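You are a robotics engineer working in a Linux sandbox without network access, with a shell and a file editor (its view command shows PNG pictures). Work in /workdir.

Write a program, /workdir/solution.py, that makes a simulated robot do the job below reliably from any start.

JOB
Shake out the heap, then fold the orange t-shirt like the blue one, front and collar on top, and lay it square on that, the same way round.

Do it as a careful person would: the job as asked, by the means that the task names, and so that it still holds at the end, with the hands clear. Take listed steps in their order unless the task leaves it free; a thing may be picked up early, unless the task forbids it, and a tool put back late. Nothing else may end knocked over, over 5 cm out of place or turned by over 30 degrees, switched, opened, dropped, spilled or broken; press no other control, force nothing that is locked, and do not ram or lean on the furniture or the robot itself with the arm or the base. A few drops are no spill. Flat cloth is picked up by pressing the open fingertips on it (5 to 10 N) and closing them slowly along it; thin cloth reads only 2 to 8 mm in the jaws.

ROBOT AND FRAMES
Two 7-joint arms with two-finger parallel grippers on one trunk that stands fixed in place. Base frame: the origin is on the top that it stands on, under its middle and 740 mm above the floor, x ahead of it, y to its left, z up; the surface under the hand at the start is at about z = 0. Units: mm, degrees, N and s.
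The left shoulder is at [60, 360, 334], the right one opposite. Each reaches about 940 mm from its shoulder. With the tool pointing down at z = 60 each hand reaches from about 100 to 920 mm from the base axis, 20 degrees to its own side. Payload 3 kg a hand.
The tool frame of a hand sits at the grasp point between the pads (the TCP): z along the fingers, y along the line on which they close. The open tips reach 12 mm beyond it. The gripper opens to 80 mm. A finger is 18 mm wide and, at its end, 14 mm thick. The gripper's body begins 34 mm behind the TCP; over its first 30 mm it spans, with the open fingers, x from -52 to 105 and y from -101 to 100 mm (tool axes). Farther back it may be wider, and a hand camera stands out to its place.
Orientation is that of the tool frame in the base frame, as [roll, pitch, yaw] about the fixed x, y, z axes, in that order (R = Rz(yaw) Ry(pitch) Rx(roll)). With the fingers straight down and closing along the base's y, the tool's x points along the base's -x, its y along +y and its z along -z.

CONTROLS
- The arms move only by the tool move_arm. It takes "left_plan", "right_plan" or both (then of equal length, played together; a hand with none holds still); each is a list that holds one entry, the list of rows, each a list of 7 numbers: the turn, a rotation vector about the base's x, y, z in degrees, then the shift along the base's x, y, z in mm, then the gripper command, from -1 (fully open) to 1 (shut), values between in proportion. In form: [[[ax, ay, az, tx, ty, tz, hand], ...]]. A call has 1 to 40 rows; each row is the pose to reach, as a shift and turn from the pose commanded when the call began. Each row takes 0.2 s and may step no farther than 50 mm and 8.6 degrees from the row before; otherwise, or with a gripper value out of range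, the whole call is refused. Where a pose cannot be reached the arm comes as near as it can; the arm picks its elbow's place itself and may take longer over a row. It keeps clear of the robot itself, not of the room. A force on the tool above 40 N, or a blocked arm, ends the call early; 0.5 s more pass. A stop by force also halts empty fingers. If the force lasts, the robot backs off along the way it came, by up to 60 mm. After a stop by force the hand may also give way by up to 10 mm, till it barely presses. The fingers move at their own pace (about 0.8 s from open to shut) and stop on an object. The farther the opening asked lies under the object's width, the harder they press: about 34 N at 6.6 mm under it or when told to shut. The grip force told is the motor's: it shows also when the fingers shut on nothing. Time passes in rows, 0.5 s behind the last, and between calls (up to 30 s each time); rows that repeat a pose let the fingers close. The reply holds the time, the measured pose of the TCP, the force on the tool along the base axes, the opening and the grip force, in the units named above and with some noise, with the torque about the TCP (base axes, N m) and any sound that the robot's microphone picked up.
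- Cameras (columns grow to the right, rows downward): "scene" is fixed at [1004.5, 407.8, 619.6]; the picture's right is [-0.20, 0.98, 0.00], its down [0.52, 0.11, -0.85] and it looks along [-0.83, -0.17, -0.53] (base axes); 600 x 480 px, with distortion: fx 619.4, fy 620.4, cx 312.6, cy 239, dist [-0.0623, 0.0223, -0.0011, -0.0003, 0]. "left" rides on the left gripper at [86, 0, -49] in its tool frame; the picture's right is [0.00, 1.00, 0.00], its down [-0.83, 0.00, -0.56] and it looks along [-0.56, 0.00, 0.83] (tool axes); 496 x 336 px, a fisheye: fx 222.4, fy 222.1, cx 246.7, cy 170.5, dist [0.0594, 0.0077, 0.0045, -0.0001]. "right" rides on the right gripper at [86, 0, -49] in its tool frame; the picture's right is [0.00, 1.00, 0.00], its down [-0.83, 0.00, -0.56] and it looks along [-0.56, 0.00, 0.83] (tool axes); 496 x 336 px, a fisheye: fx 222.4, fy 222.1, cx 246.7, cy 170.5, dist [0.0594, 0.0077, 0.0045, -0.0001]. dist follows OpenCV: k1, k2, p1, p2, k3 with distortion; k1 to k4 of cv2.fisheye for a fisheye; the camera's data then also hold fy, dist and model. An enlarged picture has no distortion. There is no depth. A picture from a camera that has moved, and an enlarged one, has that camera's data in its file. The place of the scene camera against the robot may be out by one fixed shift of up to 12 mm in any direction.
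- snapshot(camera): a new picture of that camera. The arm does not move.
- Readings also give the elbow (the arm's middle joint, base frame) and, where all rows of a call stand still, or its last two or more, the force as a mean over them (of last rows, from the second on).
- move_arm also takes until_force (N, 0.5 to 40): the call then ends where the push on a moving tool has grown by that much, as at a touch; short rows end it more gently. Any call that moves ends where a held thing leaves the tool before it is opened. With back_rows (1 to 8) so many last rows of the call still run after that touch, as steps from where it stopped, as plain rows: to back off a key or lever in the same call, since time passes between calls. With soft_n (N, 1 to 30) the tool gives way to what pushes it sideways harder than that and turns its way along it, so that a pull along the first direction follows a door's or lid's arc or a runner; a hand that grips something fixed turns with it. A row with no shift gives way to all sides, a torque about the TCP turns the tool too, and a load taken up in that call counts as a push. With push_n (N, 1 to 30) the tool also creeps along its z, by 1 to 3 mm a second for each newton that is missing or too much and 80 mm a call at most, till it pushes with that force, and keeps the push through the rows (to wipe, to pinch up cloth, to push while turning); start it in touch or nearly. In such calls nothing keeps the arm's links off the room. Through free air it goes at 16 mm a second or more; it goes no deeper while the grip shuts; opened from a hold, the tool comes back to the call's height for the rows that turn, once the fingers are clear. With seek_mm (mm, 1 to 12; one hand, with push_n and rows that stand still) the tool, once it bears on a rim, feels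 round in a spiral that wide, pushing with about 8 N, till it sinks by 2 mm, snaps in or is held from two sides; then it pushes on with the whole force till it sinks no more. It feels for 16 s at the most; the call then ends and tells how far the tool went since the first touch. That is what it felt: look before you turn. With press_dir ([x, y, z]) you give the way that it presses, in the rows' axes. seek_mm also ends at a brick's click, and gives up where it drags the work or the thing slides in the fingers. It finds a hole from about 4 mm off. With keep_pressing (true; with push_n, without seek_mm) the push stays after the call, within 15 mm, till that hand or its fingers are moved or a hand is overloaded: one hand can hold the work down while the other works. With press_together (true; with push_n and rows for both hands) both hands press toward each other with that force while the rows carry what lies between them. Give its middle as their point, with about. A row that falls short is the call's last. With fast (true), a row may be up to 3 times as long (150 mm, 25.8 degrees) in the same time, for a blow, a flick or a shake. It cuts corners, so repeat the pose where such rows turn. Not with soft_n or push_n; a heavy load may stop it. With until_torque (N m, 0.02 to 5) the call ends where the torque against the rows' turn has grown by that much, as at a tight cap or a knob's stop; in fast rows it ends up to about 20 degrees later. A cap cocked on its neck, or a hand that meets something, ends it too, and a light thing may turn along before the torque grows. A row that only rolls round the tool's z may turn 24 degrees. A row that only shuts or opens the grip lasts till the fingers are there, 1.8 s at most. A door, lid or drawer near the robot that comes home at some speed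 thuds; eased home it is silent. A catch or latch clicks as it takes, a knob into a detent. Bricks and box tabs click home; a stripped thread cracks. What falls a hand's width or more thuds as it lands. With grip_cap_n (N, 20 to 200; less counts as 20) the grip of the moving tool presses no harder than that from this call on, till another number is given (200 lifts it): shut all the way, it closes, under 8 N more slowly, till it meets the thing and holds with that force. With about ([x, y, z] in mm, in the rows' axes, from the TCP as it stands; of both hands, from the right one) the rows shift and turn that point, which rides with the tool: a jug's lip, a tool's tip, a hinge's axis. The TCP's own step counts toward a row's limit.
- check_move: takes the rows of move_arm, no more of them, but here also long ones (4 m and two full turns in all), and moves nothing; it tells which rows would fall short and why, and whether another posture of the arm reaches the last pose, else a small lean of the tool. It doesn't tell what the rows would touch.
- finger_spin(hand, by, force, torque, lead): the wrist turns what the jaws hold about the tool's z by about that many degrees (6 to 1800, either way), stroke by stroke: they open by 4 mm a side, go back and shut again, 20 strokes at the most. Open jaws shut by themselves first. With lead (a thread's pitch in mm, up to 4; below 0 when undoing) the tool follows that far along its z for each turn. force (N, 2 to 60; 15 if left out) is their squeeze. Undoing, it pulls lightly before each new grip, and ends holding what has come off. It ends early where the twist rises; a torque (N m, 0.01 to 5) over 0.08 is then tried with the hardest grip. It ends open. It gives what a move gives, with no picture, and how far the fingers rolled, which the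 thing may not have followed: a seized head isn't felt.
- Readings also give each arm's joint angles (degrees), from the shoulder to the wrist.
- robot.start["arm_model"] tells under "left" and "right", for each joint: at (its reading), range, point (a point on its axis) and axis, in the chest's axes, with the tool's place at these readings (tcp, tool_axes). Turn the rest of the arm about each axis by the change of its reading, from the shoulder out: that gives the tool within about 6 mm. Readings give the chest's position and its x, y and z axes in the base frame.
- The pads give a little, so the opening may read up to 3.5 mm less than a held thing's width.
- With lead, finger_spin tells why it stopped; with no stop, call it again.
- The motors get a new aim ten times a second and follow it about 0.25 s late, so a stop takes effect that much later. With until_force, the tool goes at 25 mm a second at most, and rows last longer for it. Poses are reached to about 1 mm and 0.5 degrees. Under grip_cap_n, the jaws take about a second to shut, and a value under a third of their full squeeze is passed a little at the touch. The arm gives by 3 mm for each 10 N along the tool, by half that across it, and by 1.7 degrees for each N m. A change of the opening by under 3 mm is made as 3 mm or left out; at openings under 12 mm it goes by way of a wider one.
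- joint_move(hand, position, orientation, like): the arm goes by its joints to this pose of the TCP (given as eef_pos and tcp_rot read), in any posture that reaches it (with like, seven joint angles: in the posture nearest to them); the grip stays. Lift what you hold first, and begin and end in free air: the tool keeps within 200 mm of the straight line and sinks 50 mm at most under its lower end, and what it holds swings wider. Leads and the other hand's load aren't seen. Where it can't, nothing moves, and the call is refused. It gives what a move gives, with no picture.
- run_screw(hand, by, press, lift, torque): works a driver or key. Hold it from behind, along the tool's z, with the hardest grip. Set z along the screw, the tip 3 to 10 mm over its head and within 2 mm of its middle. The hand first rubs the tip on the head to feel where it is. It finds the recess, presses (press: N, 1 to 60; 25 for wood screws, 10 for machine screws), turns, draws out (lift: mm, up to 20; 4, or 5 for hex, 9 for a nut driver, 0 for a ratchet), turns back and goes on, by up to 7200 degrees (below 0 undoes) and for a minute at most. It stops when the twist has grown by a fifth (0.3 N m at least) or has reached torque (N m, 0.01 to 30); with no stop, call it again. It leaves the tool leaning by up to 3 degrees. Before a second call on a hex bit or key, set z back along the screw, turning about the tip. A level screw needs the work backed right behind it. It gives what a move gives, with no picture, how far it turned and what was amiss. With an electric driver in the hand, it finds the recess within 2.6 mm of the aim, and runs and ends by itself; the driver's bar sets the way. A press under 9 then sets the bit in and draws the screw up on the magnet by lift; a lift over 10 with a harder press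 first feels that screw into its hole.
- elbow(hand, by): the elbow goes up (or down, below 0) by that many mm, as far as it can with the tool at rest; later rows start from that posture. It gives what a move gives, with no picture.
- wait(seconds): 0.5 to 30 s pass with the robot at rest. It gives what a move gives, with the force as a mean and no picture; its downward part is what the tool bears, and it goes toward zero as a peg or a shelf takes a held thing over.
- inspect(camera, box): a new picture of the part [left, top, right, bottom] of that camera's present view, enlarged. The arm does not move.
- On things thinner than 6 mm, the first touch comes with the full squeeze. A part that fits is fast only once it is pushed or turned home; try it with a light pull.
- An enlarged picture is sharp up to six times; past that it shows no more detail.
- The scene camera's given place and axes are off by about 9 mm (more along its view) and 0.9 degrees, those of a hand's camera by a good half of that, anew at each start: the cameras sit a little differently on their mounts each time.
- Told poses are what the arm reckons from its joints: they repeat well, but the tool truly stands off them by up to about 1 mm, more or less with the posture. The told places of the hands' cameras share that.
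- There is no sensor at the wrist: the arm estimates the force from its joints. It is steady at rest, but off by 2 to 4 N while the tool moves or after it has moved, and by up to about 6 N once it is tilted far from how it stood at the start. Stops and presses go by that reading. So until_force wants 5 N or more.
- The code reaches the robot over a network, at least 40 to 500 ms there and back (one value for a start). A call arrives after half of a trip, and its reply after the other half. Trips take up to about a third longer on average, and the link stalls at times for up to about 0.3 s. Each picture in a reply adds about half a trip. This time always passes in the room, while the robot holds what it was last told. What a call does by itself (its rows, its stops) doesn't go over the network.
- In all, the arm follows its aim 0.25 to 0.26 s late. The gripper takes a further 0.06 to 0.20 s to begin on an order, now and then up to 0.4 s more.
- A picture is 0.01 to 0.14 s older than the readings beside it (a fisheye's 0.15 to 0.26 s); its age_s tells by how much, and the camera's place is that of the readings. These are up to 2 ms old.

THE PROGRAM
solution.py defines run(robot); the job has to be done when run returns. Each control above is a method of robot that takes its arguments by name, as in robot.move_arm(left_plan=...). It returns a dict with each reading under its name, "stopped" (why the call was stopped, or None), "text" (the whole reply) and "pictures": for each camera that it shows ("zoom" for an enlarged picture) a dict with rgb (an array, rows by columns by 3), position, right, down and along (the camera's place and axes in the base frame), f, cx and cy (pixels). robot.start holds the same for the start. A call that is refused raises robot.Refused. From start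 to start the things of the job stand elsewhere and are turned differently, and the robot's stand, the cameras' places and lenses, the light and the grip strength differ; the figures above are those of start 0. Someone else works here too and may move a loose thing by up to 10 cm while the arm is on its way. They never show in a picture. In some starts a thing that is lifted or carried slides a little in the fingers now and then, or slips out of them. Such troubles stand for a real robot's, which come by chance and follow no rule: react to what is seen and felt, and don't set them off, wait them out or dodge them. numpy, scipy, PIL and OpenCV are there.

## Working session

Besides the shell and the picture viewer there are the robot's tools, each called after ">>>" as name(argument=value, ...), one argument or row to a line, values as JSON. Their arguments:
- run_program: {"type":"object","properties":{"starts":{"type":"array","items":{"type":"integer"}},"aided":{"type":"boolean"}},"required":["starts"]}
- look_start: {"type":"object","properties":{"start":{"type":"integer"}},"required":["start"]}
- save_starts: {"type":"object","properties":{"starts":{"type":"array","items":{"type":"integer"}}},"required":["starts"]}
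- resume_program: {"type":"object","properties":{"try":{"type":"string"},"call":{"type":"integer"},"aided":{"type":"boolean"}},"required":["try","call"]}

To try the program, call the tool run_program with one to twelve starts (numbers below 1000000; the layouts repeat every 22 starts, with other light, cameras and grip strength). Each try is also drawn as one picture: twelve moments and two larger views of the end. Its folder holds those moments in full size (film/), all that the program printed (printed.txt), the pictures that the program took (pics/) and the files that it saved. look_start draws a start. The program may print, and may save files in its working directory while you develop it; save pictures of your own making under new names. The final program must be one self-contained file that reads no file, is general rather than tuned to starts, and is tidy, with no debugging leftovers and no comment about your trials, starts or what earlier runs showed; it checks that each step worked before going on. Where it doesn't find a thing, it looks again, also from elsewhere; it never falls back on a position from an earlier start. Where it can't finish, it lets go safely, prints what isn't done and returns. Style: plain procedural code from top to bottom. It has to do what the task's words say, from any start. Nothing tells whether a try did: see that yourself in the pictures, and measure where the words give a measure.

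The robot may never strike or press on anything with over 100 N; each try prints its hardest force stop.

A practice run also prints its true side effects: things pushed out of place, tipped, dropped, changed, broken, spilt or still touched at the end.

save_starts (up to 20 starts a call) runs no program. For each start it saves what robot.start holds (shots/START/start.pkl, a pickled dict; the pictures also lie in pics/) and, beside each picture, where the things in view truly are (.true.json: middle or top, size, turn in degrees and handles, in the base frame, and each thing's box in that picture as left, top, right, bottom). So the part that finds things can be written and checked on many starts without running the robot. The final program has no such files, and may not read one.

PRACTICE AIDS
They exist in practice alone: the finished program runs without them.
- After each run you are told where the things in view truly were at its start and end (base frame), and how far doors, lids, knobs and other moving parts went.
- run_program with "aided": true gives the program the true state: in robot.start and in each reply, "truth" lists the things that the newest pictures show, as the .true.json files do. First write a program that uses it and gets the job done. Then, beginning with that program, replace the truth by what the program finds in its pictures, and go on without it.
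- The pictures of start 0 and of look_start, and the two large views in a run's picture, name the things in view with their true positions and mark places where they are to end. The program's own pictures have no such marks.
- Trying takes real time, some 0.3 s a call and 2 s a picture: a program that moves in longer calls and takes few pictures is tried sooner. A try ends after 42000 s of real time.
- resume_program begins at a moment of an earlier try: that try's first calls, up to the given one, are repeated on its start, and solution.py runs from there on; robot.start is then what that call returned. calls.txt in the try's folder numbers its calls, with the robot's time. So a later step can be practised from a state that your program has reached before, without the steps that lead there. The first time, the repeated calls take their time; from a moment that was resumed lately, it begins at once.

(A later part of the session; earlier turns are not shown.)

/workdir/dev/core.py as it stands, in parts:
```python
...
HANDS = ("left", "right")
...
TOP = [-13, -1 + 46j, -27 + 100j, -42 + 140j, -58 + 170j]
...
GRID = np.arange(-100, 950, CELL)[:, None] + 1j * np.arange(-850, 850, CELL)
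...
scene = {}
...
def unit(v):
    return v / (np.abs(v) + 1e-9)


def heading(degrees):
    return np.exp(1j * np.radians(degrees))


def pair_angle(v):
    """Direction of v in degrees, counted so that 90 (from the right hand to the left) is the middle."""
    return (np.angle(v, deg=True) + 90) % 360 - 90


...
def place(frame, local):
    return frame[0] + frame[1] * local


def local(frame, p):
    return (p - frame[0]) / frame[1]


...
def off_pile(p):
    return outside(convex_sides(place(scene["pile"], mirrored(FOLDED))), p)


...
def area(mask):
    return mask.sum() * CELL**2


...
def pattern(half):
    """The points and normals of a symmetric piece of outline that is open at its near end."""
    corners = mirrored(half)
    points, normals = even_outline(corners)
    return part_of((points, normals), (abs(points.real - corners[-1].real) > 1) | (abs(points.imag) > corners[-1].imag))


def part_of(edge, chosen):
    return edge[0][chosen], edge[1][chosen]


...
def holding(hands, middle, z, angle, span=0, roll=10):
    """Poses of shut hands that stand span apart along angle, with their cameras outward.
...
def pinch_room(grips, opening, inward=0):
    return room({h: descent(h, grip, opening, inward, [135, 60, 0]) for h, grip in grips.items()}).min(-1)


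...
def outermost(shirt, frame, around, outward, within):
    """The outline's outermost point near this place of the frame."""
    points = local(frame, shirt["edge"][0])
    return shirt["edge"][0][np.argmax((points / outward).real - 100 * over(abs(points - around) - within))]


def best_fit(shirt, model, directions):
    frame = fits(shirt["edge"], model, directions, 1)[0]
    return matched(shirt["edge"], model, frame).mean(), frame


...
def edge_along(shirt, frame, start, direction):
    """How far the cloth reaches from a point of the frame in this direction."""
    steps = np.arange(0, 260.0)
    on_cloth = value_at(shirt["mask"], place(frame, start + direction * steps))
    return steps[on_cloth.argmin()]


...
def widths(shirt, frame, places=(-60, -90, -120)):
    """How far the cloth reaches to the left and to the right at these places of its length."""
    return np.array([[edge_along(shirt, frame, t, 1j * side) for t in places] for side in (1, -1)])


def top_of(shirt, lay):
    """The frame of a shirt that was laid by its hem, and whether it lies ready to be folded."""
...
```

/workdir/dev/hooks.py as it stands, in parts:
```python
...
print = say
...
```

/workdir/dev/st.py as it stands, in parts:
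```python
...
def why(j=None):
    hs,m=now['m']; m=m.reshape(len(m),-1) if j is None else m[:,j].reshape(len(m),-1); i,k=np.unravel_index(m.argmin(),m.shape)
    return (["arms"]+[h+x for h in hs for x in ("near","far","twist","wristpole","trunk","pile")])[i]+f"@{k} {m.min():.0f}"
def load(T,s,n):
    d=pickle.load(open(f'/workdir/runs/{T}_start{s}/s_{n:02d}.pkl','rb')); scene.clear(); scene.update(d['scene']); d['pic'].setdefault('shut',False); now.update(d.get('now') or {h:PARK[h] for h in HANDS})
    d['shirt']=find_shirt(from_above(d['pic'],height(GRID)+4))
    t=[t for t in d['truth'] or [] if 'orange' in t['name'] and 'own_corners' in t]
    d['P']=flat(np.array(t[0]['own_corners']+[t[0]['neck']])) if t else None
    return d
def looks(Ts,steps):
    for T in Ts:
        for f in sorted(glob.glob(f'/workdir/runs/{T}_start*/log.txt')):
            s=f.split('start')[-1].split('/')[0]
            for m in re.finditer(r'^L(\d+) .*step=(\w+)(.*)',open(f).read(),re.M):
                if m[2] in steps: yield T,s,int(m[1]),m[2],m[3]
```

View /tmp/m1.png

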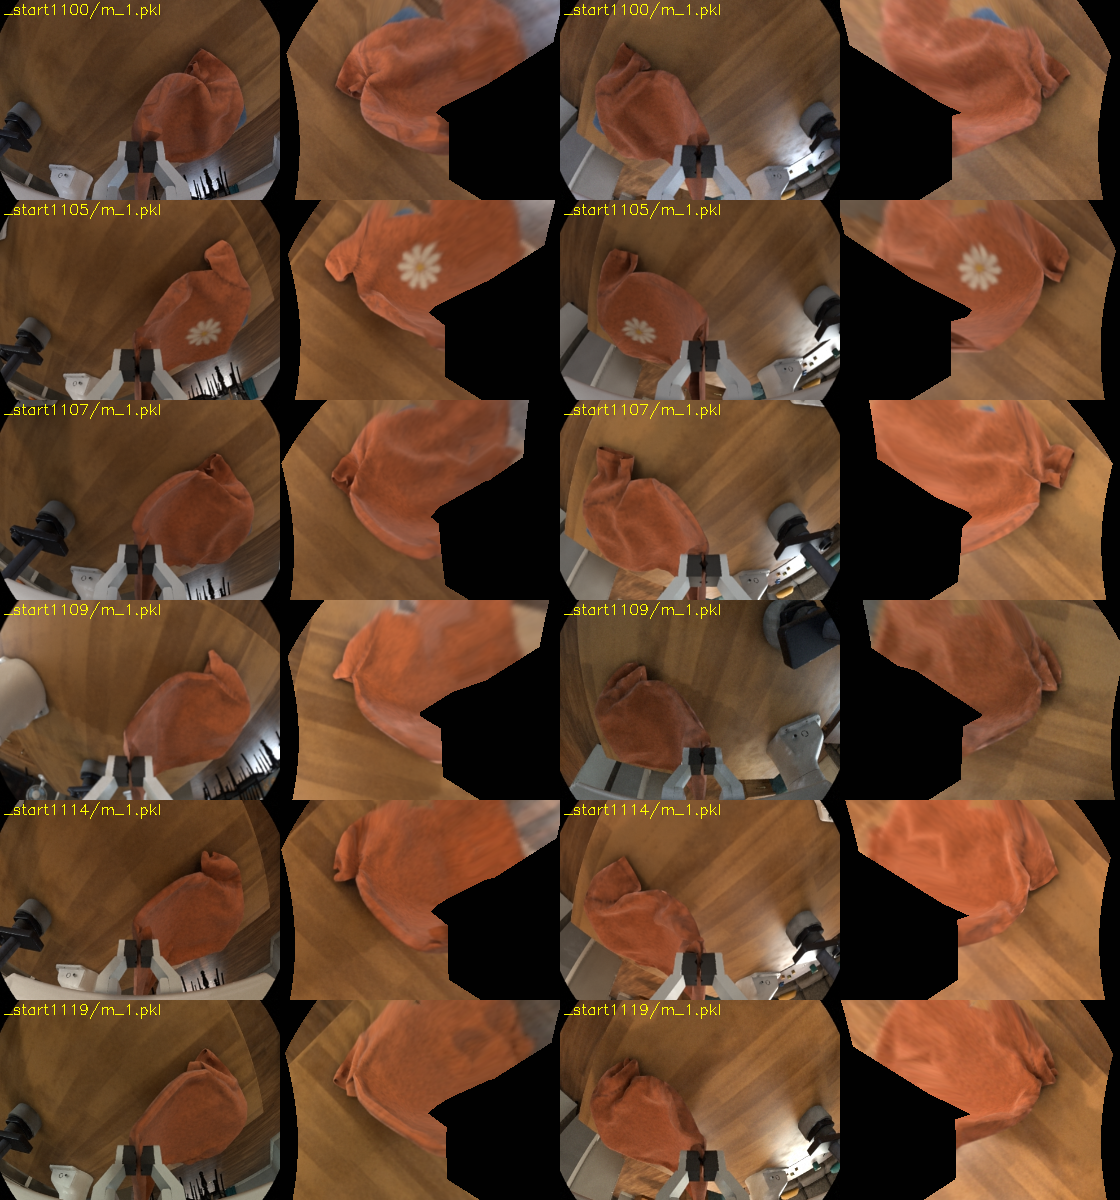

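View /tmp/m.png

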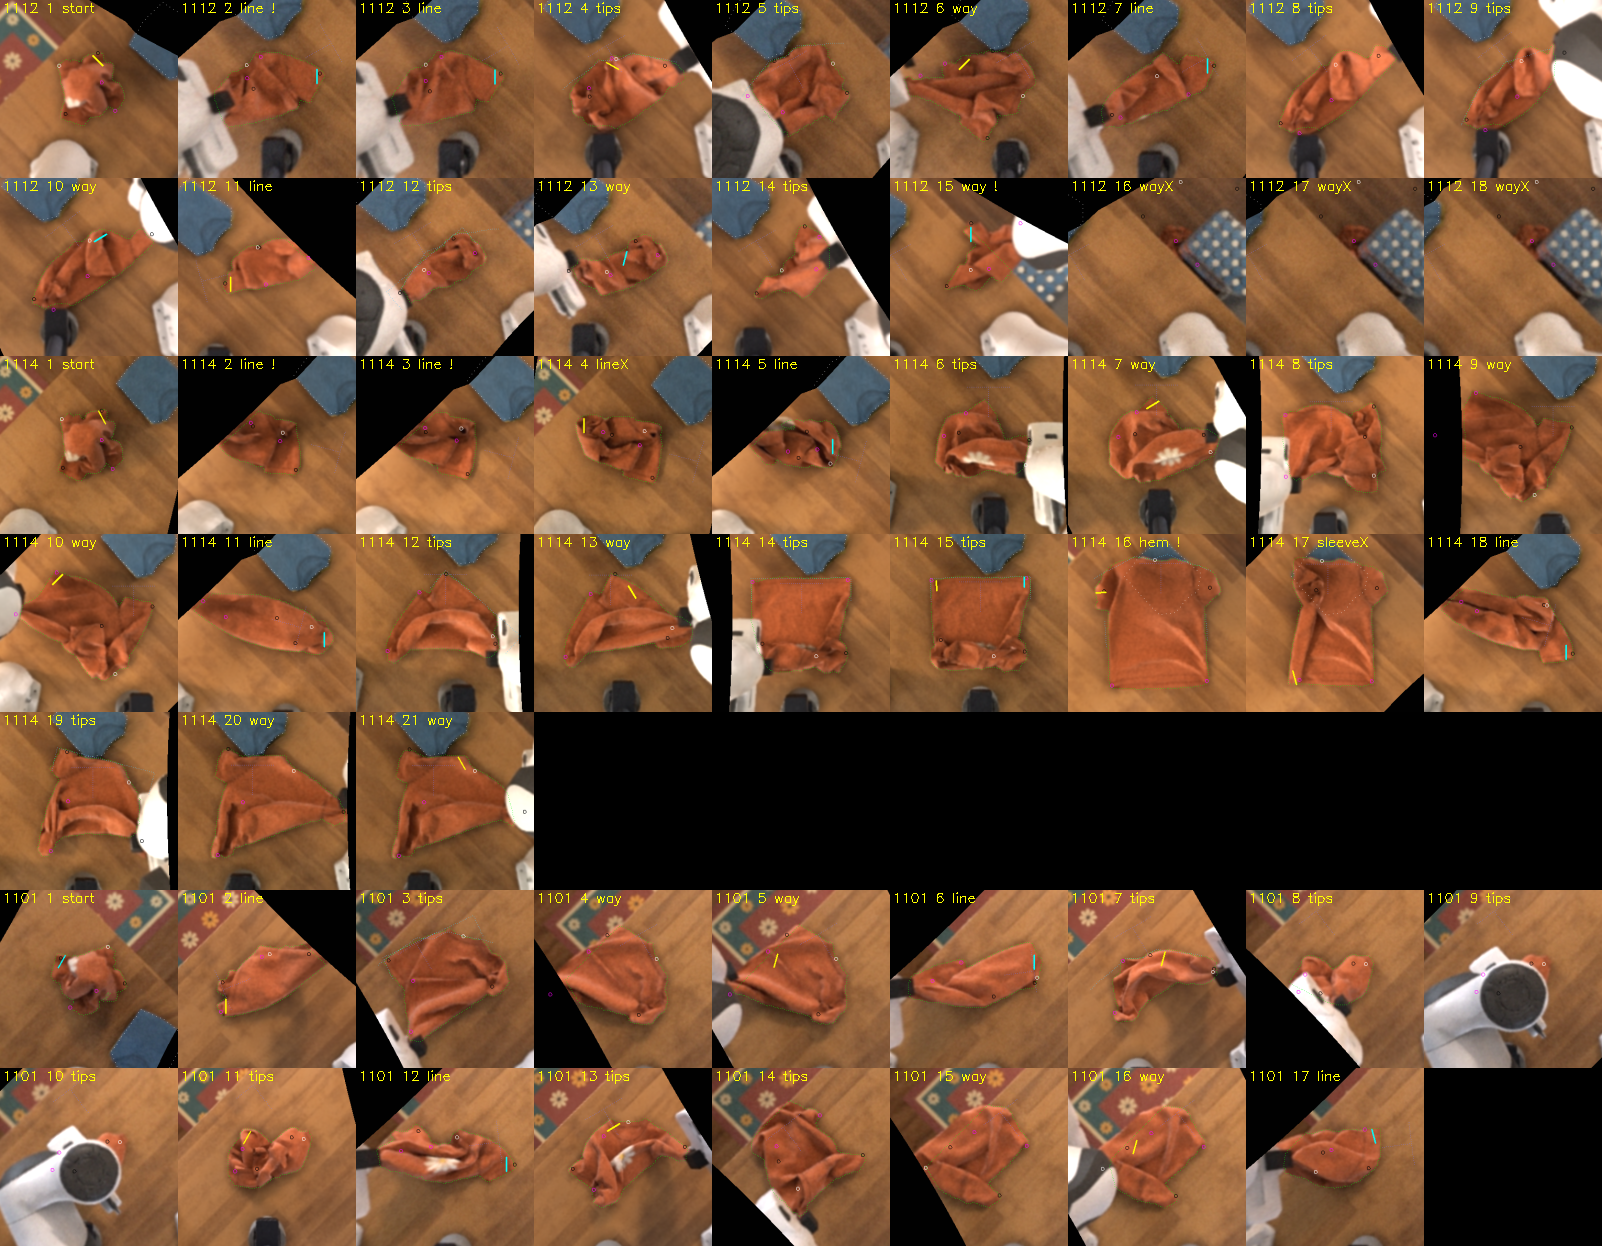

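```bash
cd /workdir && cat > dev/t32.py <<'E'
import sys; sys.path.insert(0,'/workdir')
exec(open('/workdir/dev/st.py').read())
R=[]
for T in ('039','038'):
  for f in sorted(glob.glob(f'/workdir/runs/{T}_start*/log.txt')):
    s=f.split('start')[-1].split('/')[0]; txt=open(f).read()
    for m in re.finditer(r'   laid line (\S+) .* ([lr])\[(.*?)\] op (\S+)\n(?:.*\n)*?L(\d+) .*',txt):
        n=int(m[5]); d=load(T,s,n)
        if d['P'] is None or not d['shirt']: continue
        t=[t for t in d['truth'] if 'orange' in t['name']][0]; C=np.array(t['own_corners']+[t['neck']]); tcp=np.array(eval(m[3]))[:3]
        D=np.linalg.norm(C-tcp,axis=1); lay=d['last']; q=local(lay,d['P']); tip=local(lay,outermost(d['shirt'],lay,-80,1,220))
        R.append((float(m[4]),T,s,n,'HHSSN'[D.argmin()],int(D.min()),int(tip.real),' '.join(f"{'HHSSN'[k]}{abs(q[k]-tip):.0f}" for k in np.argsort(abs(q-tip))[:2])))
for r in sorted(R,key=lambda r:r[6]): print(r)
E
python3 dev/t32.py
```

```text
(4.3, '039', '1103', 12, 'N', 39, -166, 'S13 H79')
(4.3, '039', '1103', 13, 'N', 39, -165, 'S12 H79')
(5.0, '038', '185', 8, 'N', 27, -130, 'H6 H63')
(4.1, '039', '1103', 18, 'N', 66, -108, 'S15 H64')
(6.8, '038', '213', 15, 'S', 8, -107, 'S16 H93')
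(3.2, '039', '1114', 3, 'S', 18, -104, 'S17 H96')
(3.6, '039', '1114', 2, 'S', 19, -100, 'S16 H92')
(4.0, '038', '185', 23, 'N', 53, -97, 'H60 H66')
(7.2, '038', '193', 11, 'N', 59, -86, 'H31 H102')
(3.2, '039', '1101', 17, 'S', 92, -83, 'H45 S111')
(3.6, '039', '1114', 5, 'H', 138, -65, 'N55 H68')
(3.9, '038', '193', 9, 'H', 16, -61, 'N88 S116')
(4.6, '039', '1112', 2, 'S', 26, -60, 'S15 H191')
(3.8, '039', '1104', 10, 'H', 110, -55, 'N47 S85')
(4.6, '039', '1112', 3, 'S', 25, -53, 'S5 H181')
(5.2, '039', '1112', 11, 'H', 104, -53, 'S11 H125')
(4.4, '038', '176', 13, 'H', 20, -39, 'N9 S48')
(1.8, '039', '1111', 18, 'H', 139, -38, 'S37 N149')
(3.2, '039', '1105', 19, 'S', 110, -28, 'H19 S31')
(4.3, '039', '1109', 13, 'H', 20, -21, 'S62 N86')
(4.5, '039', '1110', 27, 'H', 65, -10, 'N74 S81')
(4.3, '039', '1103', 2, 'S', 23, -3, 'S70 H136')
(3.5, '039', '1103', 9, 'S', 58, 0, 'S14 H118')
(6.9, '038', '193', 17, 'H', 47, 0, 'S5 S121')
(3.6, '038', '195', 2, 'S', 7, 6, 'S6 H71')
(3.4, '039', '1119', 2, 'S', 6, 8, 'S8 H77')
(3.5, '039', '1112', 7, 'H', 52, 11, 'S9 H119')
(4.0, '038', '180', 16, 'S', 18, 12, 'S13 H60')
(6.0, '038', '193', 13, 'H', 19, 12, 'N40 S113')
(3.9, '038', '176', 2, 'S', 19, 14, 'H7 S71')
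(3.6, '038', '190', 2, 'S', 20, 16, 'H6 S95')
(3.1, '038', '206', 2, 'S', 23, 16, 'H6 S86')
(4.0, '038', '213', 2, 'S', 21, 17, 'H7 S100')
(3.6, '038', '187', 2, 'N', 18, 18, 'H23 H33')
(4.0, '039', '1105', 6, 'H', 50, 20, 'N75 S96')
(4.3, '039', '1109', 2, 'S', 21, 22, 'S16 H104')
(3.6, '039', '1104', 2, 'N', 22, 26, 'H14 H68')
(4.2, '038', '180', 7, 'N', 27, 26, 'H26 H195')
(2.8, '039', '1101', 6, 'H', 25, 27, 'N50 S66')
(3.9, '038', '179', 2, 'S', 24, 27, 'S19 H94')
(3.1, '039', '1111', 2, 'S', 22, 28, 'H8 S92')
(3.6, '039', '1119', 30, 'H', 126, 28, 'N8 S100')
(4.1, '038', '177', 12, 'S', 18, 29, 'S7 H108')
(4.0, '038', '185', 25, 'H', 99, 29, 'N59 S104')
(3.8, '039', '1100', 2, 'S', 17, 30, 'H7 S116')
(3.7, '038', '193', 2, 'S', 15, 31, 'H7 S81')
(4.2, '039', '1111', 15, 'N', 42, 32, 'H41 H84')
(4.0, '039', '1101', 2, 'S', 16, 33, 'H15 S74')
(4.3, '038', '193', 4, 'H', 28, 34, 'N81 S118')
(5.5, '038', '177', 10, 'S', 23, 35, 'S17 H98')
(5.5, '039', '1101', 12, 'H', 63, 36, 'S2 N183')
(4.6, '038', '206', 13, 'S', 20, 36, 'H56 S114')
(6.2, '038', '176', 10, 'S', 66, 37, 'H62 H152')
(4.1, '038', '185', 2, 'S', 20, 37, 'H6 S84')
(4.1, '038', '177', 2, 'S', 10, 39, 'H2 S86')
(4.8, '038', '213', 4, 'H', 22, 39, 'S28 N94')
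(4.0, '038', '206', 9, 'S', 27, 41, 'H6 S122')
(4.0, '038', '213', 7, 'S', 13, 44, 'S18 H130')
(3.8, '039', '1109', 25, 'H', 20, 45, 'N59 S96')
(3.9, '038', '176', 15, 'N', 16, 46, 'H58 H63')
(4.2, '038', '176', 19, 'N', 70, 47, 'H8 H78')
(3.5, '038', '180', 2, 'N', 19, 47, 'H32 H71')
(4.7, '038', '185', 27, 'N', 25, 49, 'H11 H83')
(2.3, '038', '176', 8, 'H', 104, 51, 'S71 N76')
(4.0, '038', '213', 11, 'S', 15, 51, 'S16 H69')
(3.8, '039', '1109', 18, 'S', 30, 52, 'S5 N212')
(4.3, '038', '177', 4, 'H', 21, 53, 'S43 S129')
(4.4, '038', '183', 9, 'S', 39, 53, 'H5 S96')
(3.6, '038', '176', 21, 'H', 23, 55, 'N59 S92')
(4.1, '038', '185', 4, 'H', 19, 55, 'S82 N95')
(4.0, '038', '187', 4, 'H', 46, 58, 'S42 N84')
(4.0, '039', '1105', 2, 'S', 21, 60, 'S24 H100')
(3.5, '038', '183', 2, 'S', 22, 62, 'H23 S97')
(4.8, '038', '195', 8, 'S', 19, 65, 'S14 H82')
(7.0, '038', '179', 7, 'S', 21, 67, 'H44 S111')
(4.6, '039', '1103', 15, 'S', 15, 70, 'S27 H89')
(2.5, '038', '190', 15, 'N', 45, 70, 'H21 H90')
(4.3, '038', '179', 4, 'S', 21, 71, 'H60 S121')
(3.3, '038', '176', 4, 'H', 16, 75, 'S71 N86')
(4.0, '039', '1105', 14, 'S', 16, 76, 'H55 S85')
(3.6, '039', '1107', 9, 'N', 14, 76, 'H11 H83')
(3.0, '038', '180', 4, 'H', 14, 77, 'N32 S169')
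(4.3, '038', '187', 7, 'S', 17, 77, 'S37 H119')
(3.2, '038', '193', 19, 'S', 27, 80, 'H7 S110')
(3.6, '039', '1119', 22, 'H', 37, 82, 'S1 N167')
(3.7, '038', '183', 12, 'S', 29, 82, 'S18 H78')
(3.7, '038', '193', 6, 'S', 99, 82, 'H9 H168')
(3.9, '039', '1119', 25, 'S', 30, 83, 'S30 H56')
(4.6, '038', '177', 14, 'S', 16, 83, 'S12 H64')
(3.8, '038', '195', 4, 'S', 19, 83, 'S15 H76')
(3.5, '039', '1110', 2, 'S', 19, 84, 'H1 S92')
(4.9, '038', '185', 10, 'H', 28, 84, 'S7 N140')
(4.4, '039', '1107', 2, 'S', 25, 86, 'S18 H85')
(3.8, '038', '213', 17, 'S', 19, 86, 'S10 H90')
(4.0, '039', '1114', 18, 'H', 8, 87, 'S8 N163')
(3.5, '039', '1111', 24, 'S', 22, 89, 'S10 H89')
(4.1, '038', '185', 13, 'S', 17, 90, 'H34 S47')
(4.2, '039', '1100', 6, 'S', 21, 91, 'S24 H141')
(4.5, '039', '1119', 12, 'H', 30, 93, 'S78 N84')
(4.2, '038', '180', 12, 'S', 12, 93, 'S19 H117')
(3.8, '039', '1104', 15, 'H', 16, 94, 'N73 S109')
(4.4, '039', '1105', 25, 'S', 23, 95, 'S18 H61')
(3.2, '039', '1114', 11, 'H', 23, 99, 'N74 S107')
(4.1, '038', '177', 7, 'S', 17, 100, 'S25 H137')
(4.2, '038', '180', 9, 'H', 13, 101, 'S5 N142')
(3.6, '038', '206', 4, 'H', 19, 101, 'S98 N110')
(4.0, '038', '190', 4, 'H', 23, 103, 'S10 N92')
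(4.2, '039', '1107', 14, 'S', 16, 107, 'H29 S103')
(4.2, '038', '190', 7, 'S', 7, 108, 'S10 H93')
```

```bash
cd /workdir && cat > dev/t33.py <<'E'
import sys; sys.path.insert(0,'/workdir')
exec(open('/workdir/dev/st.py').read())
for T,s,n,st,_ in looks(['039'],['hem']):
    d=load(T,s,n); sh=d['shirt']; lay=d['last']; P=d['P']
    true=(P[4]+13*unit(P[4]-P[:2].mean()),unit(P[4]-P[:2].mean()))
    fr,ok=top_of(sh,lay)
    print(s,'lay',np.round(lay[0]),'true top in lay',np.round(local(lay,true[0])),'hem',np.round(local(lay,P[:2])),'fit in true',np.round(local(true,fr[0])),round(np.angle(fr[1]/true[1],deg=True)),'pile in true',np.round(local(true,scene['pile'][0])))
    print('   shoulders off',off_pile(place(true,np.array([-36+72j,-36-72j]))).round(), 'widths',widths(sh,true,range(-60,-181,-20)).astype(int).tolist())
    for side in (1,-1):
      for t in (-80,-100,-120,-140):
        edge=edge_along(sh,fr,t,1j*side); start=place(fr,t+1j*side*(edge-32)); inward=-1j*side*fr[1]; out=[]
        for h in HANDS:
            for angle in pair_angle(inward*np.array([1j,-1j])):
                g=holding([h],start,0,angle); pinch_room(g,28,inward); out.append(why())
        print('     ',side,t,edge,round(float(off_pile(start))),out)
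E
python3 dev/t33.py
```

```text
1100 lay (570+0j) true top in lay (18+9j) hem [-353.-144.j -344.+136.j] fit in true (-13+21j) 4 pile in true (-56-8j)
   shoulders off [-19. -22.] widths [[137, 155, 169, 174, 158, 133, 136], [142, 166, 188, 177, 166, 138, 137]]
      1 -80 156.0 61 ['leftpile@2 27', 'leftpile@2 27', 'rightpile@2 27', 'rightpile@2 27']
      1 -100 156.0 73 ['leftpile@2 27', 'leftpile@2 27', 'rightpile@2 27', 'rightpile@2 27']
      1 -120 143.0 74 ['leftpile@2 27', 'leftpile@2 27', 'rightpile@2 27', 'rightpile@2 27']
      1 -140 123.0 70 ['leftpile@2 27', 'leftpile@2 27', 'rightpile@2 27', 'rightpile@2 27']
      -1 -80 182.0 28 ['leftpile@2 -44', 'leftpile@2 -44', 'rightpile@2 -44', 'rightpile@2 -44']
      -1 -100 202.0 52 ['leftpile@2 27', 'leftpile@2 27', 'rightpile@2 27', 'rightpile@2 27']
      -1 -120 190.0 48 ['leftpile@2 27', 'leftpile@2 27', 'rightpile@2 27', 'rightpile@2 27']
      -1 -140 175.0 54 ['leftpile@2 27', 'leftpile@2 27', 'rightpile@2 27', 'rightpile@2 27']
1107 lay (465+0j) true top in lay (25+17j) hem [-344.-125.j -338.+143.j] fit in true (-3+26j) 7 pile in true (-61-17j)
   shoulders off [-10. -24.] widths [[128, 151, 164, 162, 143, 138, 139], [193, 205, 197, 191, 183, 148, 145]]
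      1 -80 153.0 60 ['leftpile@2 27', 'leftpile@2 27', 'rightpile@2 27', 'rightpile@2 27']
      1 -100 148.0 67 ['leftpile@2 27', 'leftpile@2 27', 'rightpile@2 27', 'rightpile@2 27']
      1 -120 134.0 65 ['leftpile@2 27', 'leftpile@2 27', 'rightpile@2 27', 'rightpile@2 27']
      1 -140 129.0 71 ['leftpile@2 27', 'leftpile@2 27', 'rightpile@2 27', 'rightpile@2 27']
      -1 -80 197.0 27 ['leftpile@2 -47', 'leftpile@2 -47', 'rightpile@2 -47', 'rightpile@2 -47']
      -1 -100 222.0 57 ['leftpile@2 27', 'leftpile@2 27', 'rightpile@2 27', 'rightpile@2 27']
      -1 -120 211.0 54 ['leftpile@2 27', 'leftpile@2 27', 'rightpile@2 27', 'rightpile@2 27']
      -1 -140 201.0 51 ['leftpile@2 27', 'leftpile@2 27', 'rightpile@2 27', 'rightpile@2 27']
1109 lay (457+10j) true top in lay (14-7j) hem [-271.-138.j -302.+132.j] fit in true (16+15j) 2 pile in true (-64+11j)
   shoulders off [-26. -16.] widths [[170, 178, 184, 149, 148, 148, 148], [148, 155, 157, 151, 137, 134, 135]]
      1 -80 164.0 27 ['leftpile@2 -46', 'leftpile@2 -46', 'rightpile@2 -46', 'rightpile@2 -46']
      1 -100 170.0 23 ['leftpile@2 -107', 'leftpile@2 -107', 'rightpile@2 -107', 'rightpile@2 -107']
      1 -120 142.0 17 ['leftpile@2 -140', 'leftpile@2 -140', 'rightpile@2 -140', 'rightpile@2 -140']
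      1 -140 138.0 31 ['leftpile@2 27', 'leftpile@2 27', 'rightpile@2 27', 'rightpile@2 27']
      -1 -80 159.0 24 ['leftpile@2 -120', 'leftpile@2 -120', 'rightpile@2 -120', 'rightpile@2 -120']
      -1 -100 167.0 31 ['leftpile@2 13', 'leftpile@2 13', 'rightpile@2 13', 'rightpile@2 13']
      -1 -120 170.0 41 ['leftpile@2 27', 'leftpile@2 27', 'rightpile@2 27', 'rightpile@2 27']
      -1 -140 163.0 46 ['leftpile@2 27', 'leftpile@2 27', 'rightpile@2 27', 'rightpile@2 27']
1114 lay (525-15j) true top in lay (23+16j) hem [-336.-132.j -350.+139.j] fit in true (2+11j) 2 pile in true (-66-23j)
   shoulders off [ -1. -25.] widths [[158, 171, 176, 172, 175, 139, 142], [169, 178, 185, 179, 151, 138, 137]]
      1 -80 165.0 55 ['leftpile@2 27', 'leftpile@2 27', 'rightpile@2 27', 'rightpile@2 27']
      1 -100 166.0 68 ['leftpile@2 27', 'leftpile@2 27', 'rightpile@2 27', 'rightpile@2 27']
      1 -120 163.0 78 ['leftpile@2 27', 'leftpile@2 27', 'rightpile@2 27', 'rightpile@2 27']
      1 -140 169.0 96 ['leftpile@2 27', 'leftpile@2 27', 'rightpile@2 27', 'rightpile@2 27']
      -1 -80 184.0 18 ['leftpile@2 -222', 'leftpile@2 -222', 'rightpile@2 -222', 'rightpile@2 -222']
      -1 -100 190.0 28 ['leftpile@2 -35', 'leftpile@2 -35', 'rightpile@2 -35', 'rightpile@2 -35']
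      -1 -120 192.0 35 ['leftpile@2 27', 'leftpile@2 27', 'rightpile@2 27', 'rightpile@2 27']
      -1 -140 165.0 26 ['leftpile@2 -2', 'leftpile@2 -2', 'rightpile@2 -2', 'rightpile@2 -2']
1119 lay (570+0j) true top in lay (31+11j) hem [-341.-143.j -346.+141.j] fit in true (-3-7j) -2 pile in true (-78-14j)
   shoulders off [  0. -11.] widths [[132, 138, 159, 167, 165, 143, 141], [158, 168, 170, 172, 164, 155, 145]]
      1 -80 142.0 6 ['leftpile@2 -307', 'leftpile@2 -307', 'rightpile@2 -307', 'rightpile@2 -307']
      1 -100 160.0 33 ['leftpile@2 27', 'leftpile@2 27', 'rightpile@2 27', 'rightpile@2 27']
      1 -120 170.0 55 ['leftpile@2 27', 'leftpile@2 27', 'rightpile@2 27', 'rightpile@2 27']
      1 -140 170.0 69 ['leftpile@2 27', 'leftpile@2 27', 'rightpile@2 27', 'rightpile@2 27']
      -1 -80 166.0 23 ['leftpile@2 -133', 'leftpile@2 -133', 'rightpile@2 -133', 'rightpile@2 -133']
      -1 -100 166.0 25 ['leftpile@2 -99', 'leftpile@2 -99', 'rightpile@2 -99', 'rightpile@2 -99']
      -1 -120 166.0 29 ['leftpile@2 27', 'leftpile@2 27', 'rightpile@2 27', 'rightpile@2 27']
      -1 -140 161.0 39 ['leftpile@2 27', 'leftpile@2 27', 'rightpile@2 27', 'rightpile@2 27']
```

```bash
cd /workdir && cat > dev/t34.py <<'E'
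import sys,os; sys.path.insert(0,'/workdir')
exec(open('/workdir/dev/st.py').read())
if not os.path.exists('/tmp/hems2.pkl'):
    D=[]
    for T,s,n,st,_ in looks(['029','032','034','035','036','038','039'],['hem']):
        d=load(T,s,n)
        if d['P'] is None or not d['shirt'] or not d['shirt']['whole'] or area(d['shirt']['mask'])<75000 or abs(local(d['last'],d['P'][4]))>90: continue
        if local(d['last'],d['P'][:2].mean()).real>-260: continue
        sh=d['shirt']; sh['mask']=np.packbits(sh['mask'])
        D.append((T,s,n,sh,d['last'],d['P']))
    pickle.dump(D,open('/tmp/hems2.pkl','wb'))
D=pickle.load(open('/tmp/hems2.pkl','rb'))
for d in D: d[3]['mask']=np.unpackbits(d[3]['mask'])[:GRID.size].reshape(GRID.shape)>0
def A(sh,lay): return top_of(sh,lay)[0]
def B(w,low):
    def f(sh,lay):
        model = pattern(TOP + [-165 + 170j, -175 + 143j, low + 143j])
        model = part_of(model, (abs(model[0].imag) < w) | (model[0].real < -180))
        return best_fit(sh, model, lay[1] * heading(np.arange(-6, 7, 2)))[1]
    return f
def C(k):
    def f(sh,lay):
        ts=np.arange(-290,-179,10.); w=widths(sh,lay,ts); mid=(w[0]-w[1])/2
        a,b=np.polyfit(ts+235,mid,1); d=unit(1+1j*a*k); o=-235+1j*b
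        fr=(place(lay,o),lay[1]*d); top=max(edge_along(sh,fr,100+1j*y,1) for y in (-46,0,46))+100
        return place(fr,top),fr[1]
    return f
print(len(D))
for name,f in [('A',A),('lay',lambda s,l:l),('B85',B(85,-330)),('B110',B(110,-330)),('B171',B(171,-330)),('C0',C(0)),('C.5',C(.5)),('C1',C(1))]:
    E=np.array([[local(fr,P[4]).imag,local(fr,P[:2].mean()).imag,local(fr,P[4]).real,T=='039'] for T,s,n,sh,lay,P in D for fr in [f(sh,lay)]])
    e=E[E[:,3]==0]; print(name,len(e),'mean',e[:,:3].mean(0).round(1),'sd',e[:,:3].std(0).round(1),'max',abs(e[:,:3]-e[:,:3].mean(0)).max(0).round(),'| pile: neck s',E[E[:,3]==1,0].round(),'t',E[E[:,3]==1,2].round())
E
python3 dev/t34.py
```

```text
41
A 36 mean [ 4.1 -7.3 -5.3] sd [6.2 8.6 4.1] max [18. 22. 10.] | pile: neck s [-21. -24. -14. -10.   7.] t [ -1. -14. -30. -16. -10.]
lay 36 mean [ 8.7 -2.9 -4. ] sd [22.   9.3 14. ] max [64. 22. 37.] | pile: neck s [ 9. 17. -6. 16. 11.] t [ 5. 12.  1. 10. 18.]
B85 36 mean [ 2.  -5.5 -7.2] sd [7.4 7.5 3.4] max [26. 17. 11.] | pile: neck s [  1.   8. -13.  -0.   8.] t [ -1.  -9. -31. -11.  -8.]
B110 36 mean [ 1.9 -5.6 -6.9] sd [7.2 7.5 3.6] max [25. 17. 10.] | pile: neck s [ -0.   9. -10.  -4.   6.] t [ -2. -11. -33. -13.  -9.]
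B171 36 mean [ 2.7 -5.9 -6.4] sd [6.3 7.9 3.5] max [22. 18.  8.] | pile: neck s [  4.  18. -15.   3.   2.] t [ -1. -16. -32. -16. -10.]
C0 36 mean [ 5.5 -6.1 -6.3] sd [14.3 10.5  4.3] max [34. 27. 10.] | pile: neck s [ 5.  7. -9.  6.  8.] t [  3.  -5. -29.  -7.  -1.]
C.5 36 mean [ 3.8 -5.8 -6.2] sd [8.5 8.4 3.4] max [23. 18.  8.] | pile: neck s [10.  9. -8.  0.  8.] t [  3.  -5. -29. -10.  -1.]
C1 36 mean [ 2.2 -5.5 -6.8] sd [12.7  7.4  3.7] max [38. 18.  8.] | pile: neck s [15. 12. -8. -5.  8.] t [  1.  -6. -29. -12.  -1.]
```

```bash
cd /workdir && wc -l dev/parts/*.py dev/*.py | tail -60
```

```text
    30 dev/e12.py
    16 dev/e13.py
    54 dev/e2.py
   115 dev/e3.py
    13 dev/e4.py
    50 dev/e5.py
    13 dev/e6.py
    15 dev/e7.py
    10 dev/e8.py
     8 dev/e9.py
     7 dev/ed.py
    32 dev/f1.py
    44 dev/f2.py
    15 dev/flib.py
    25 dev/g1.py
    22 dev/g2.py
     9 dev/g3.py
    19 dev/g4.py
   145 dev/hooks.py
    87 dev/hooks_v1.py
    38 dev/kin.py
    54 dev/mock.py
    88 dev/mock2.py
    58 dev/mock3.py
     6 dev/once.py
    17 dev/pile.py
    19 dev/st.py
    25 dev/t1.py
    12 dev/t10.py
    13 dev/t11.py
    26 dev/t2.py
    16 dev/t20.py
    12 dev/t21.py
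    12 dev/t22.py
    17 dev/t23.py
    41 dev/t24.py
    21 dev/t25.py
    16 dev/t26.py
     7 dev/t3.py
    12 dev/t30.py
    11 dev/t31.py
    13 dev/t32.py
    15 dev/t33.py
    31 dev/t34.py
    28 dev/t4.py
    11 dev/t5.py
    14 dev/t6.py
    16 dev/t7.py
    17 dev/t8.py
    15 dev/t9.py
    27 dev/tab.py
    40 dev/tab2.py
     4 dev/var.py
    23 dev/x1.py
    79 dev/x35.py
    40 dev/x36.py
    35 dev/x37.py
    12 dev/xh.py
    66 dev/xlib.py
  5900 total
```

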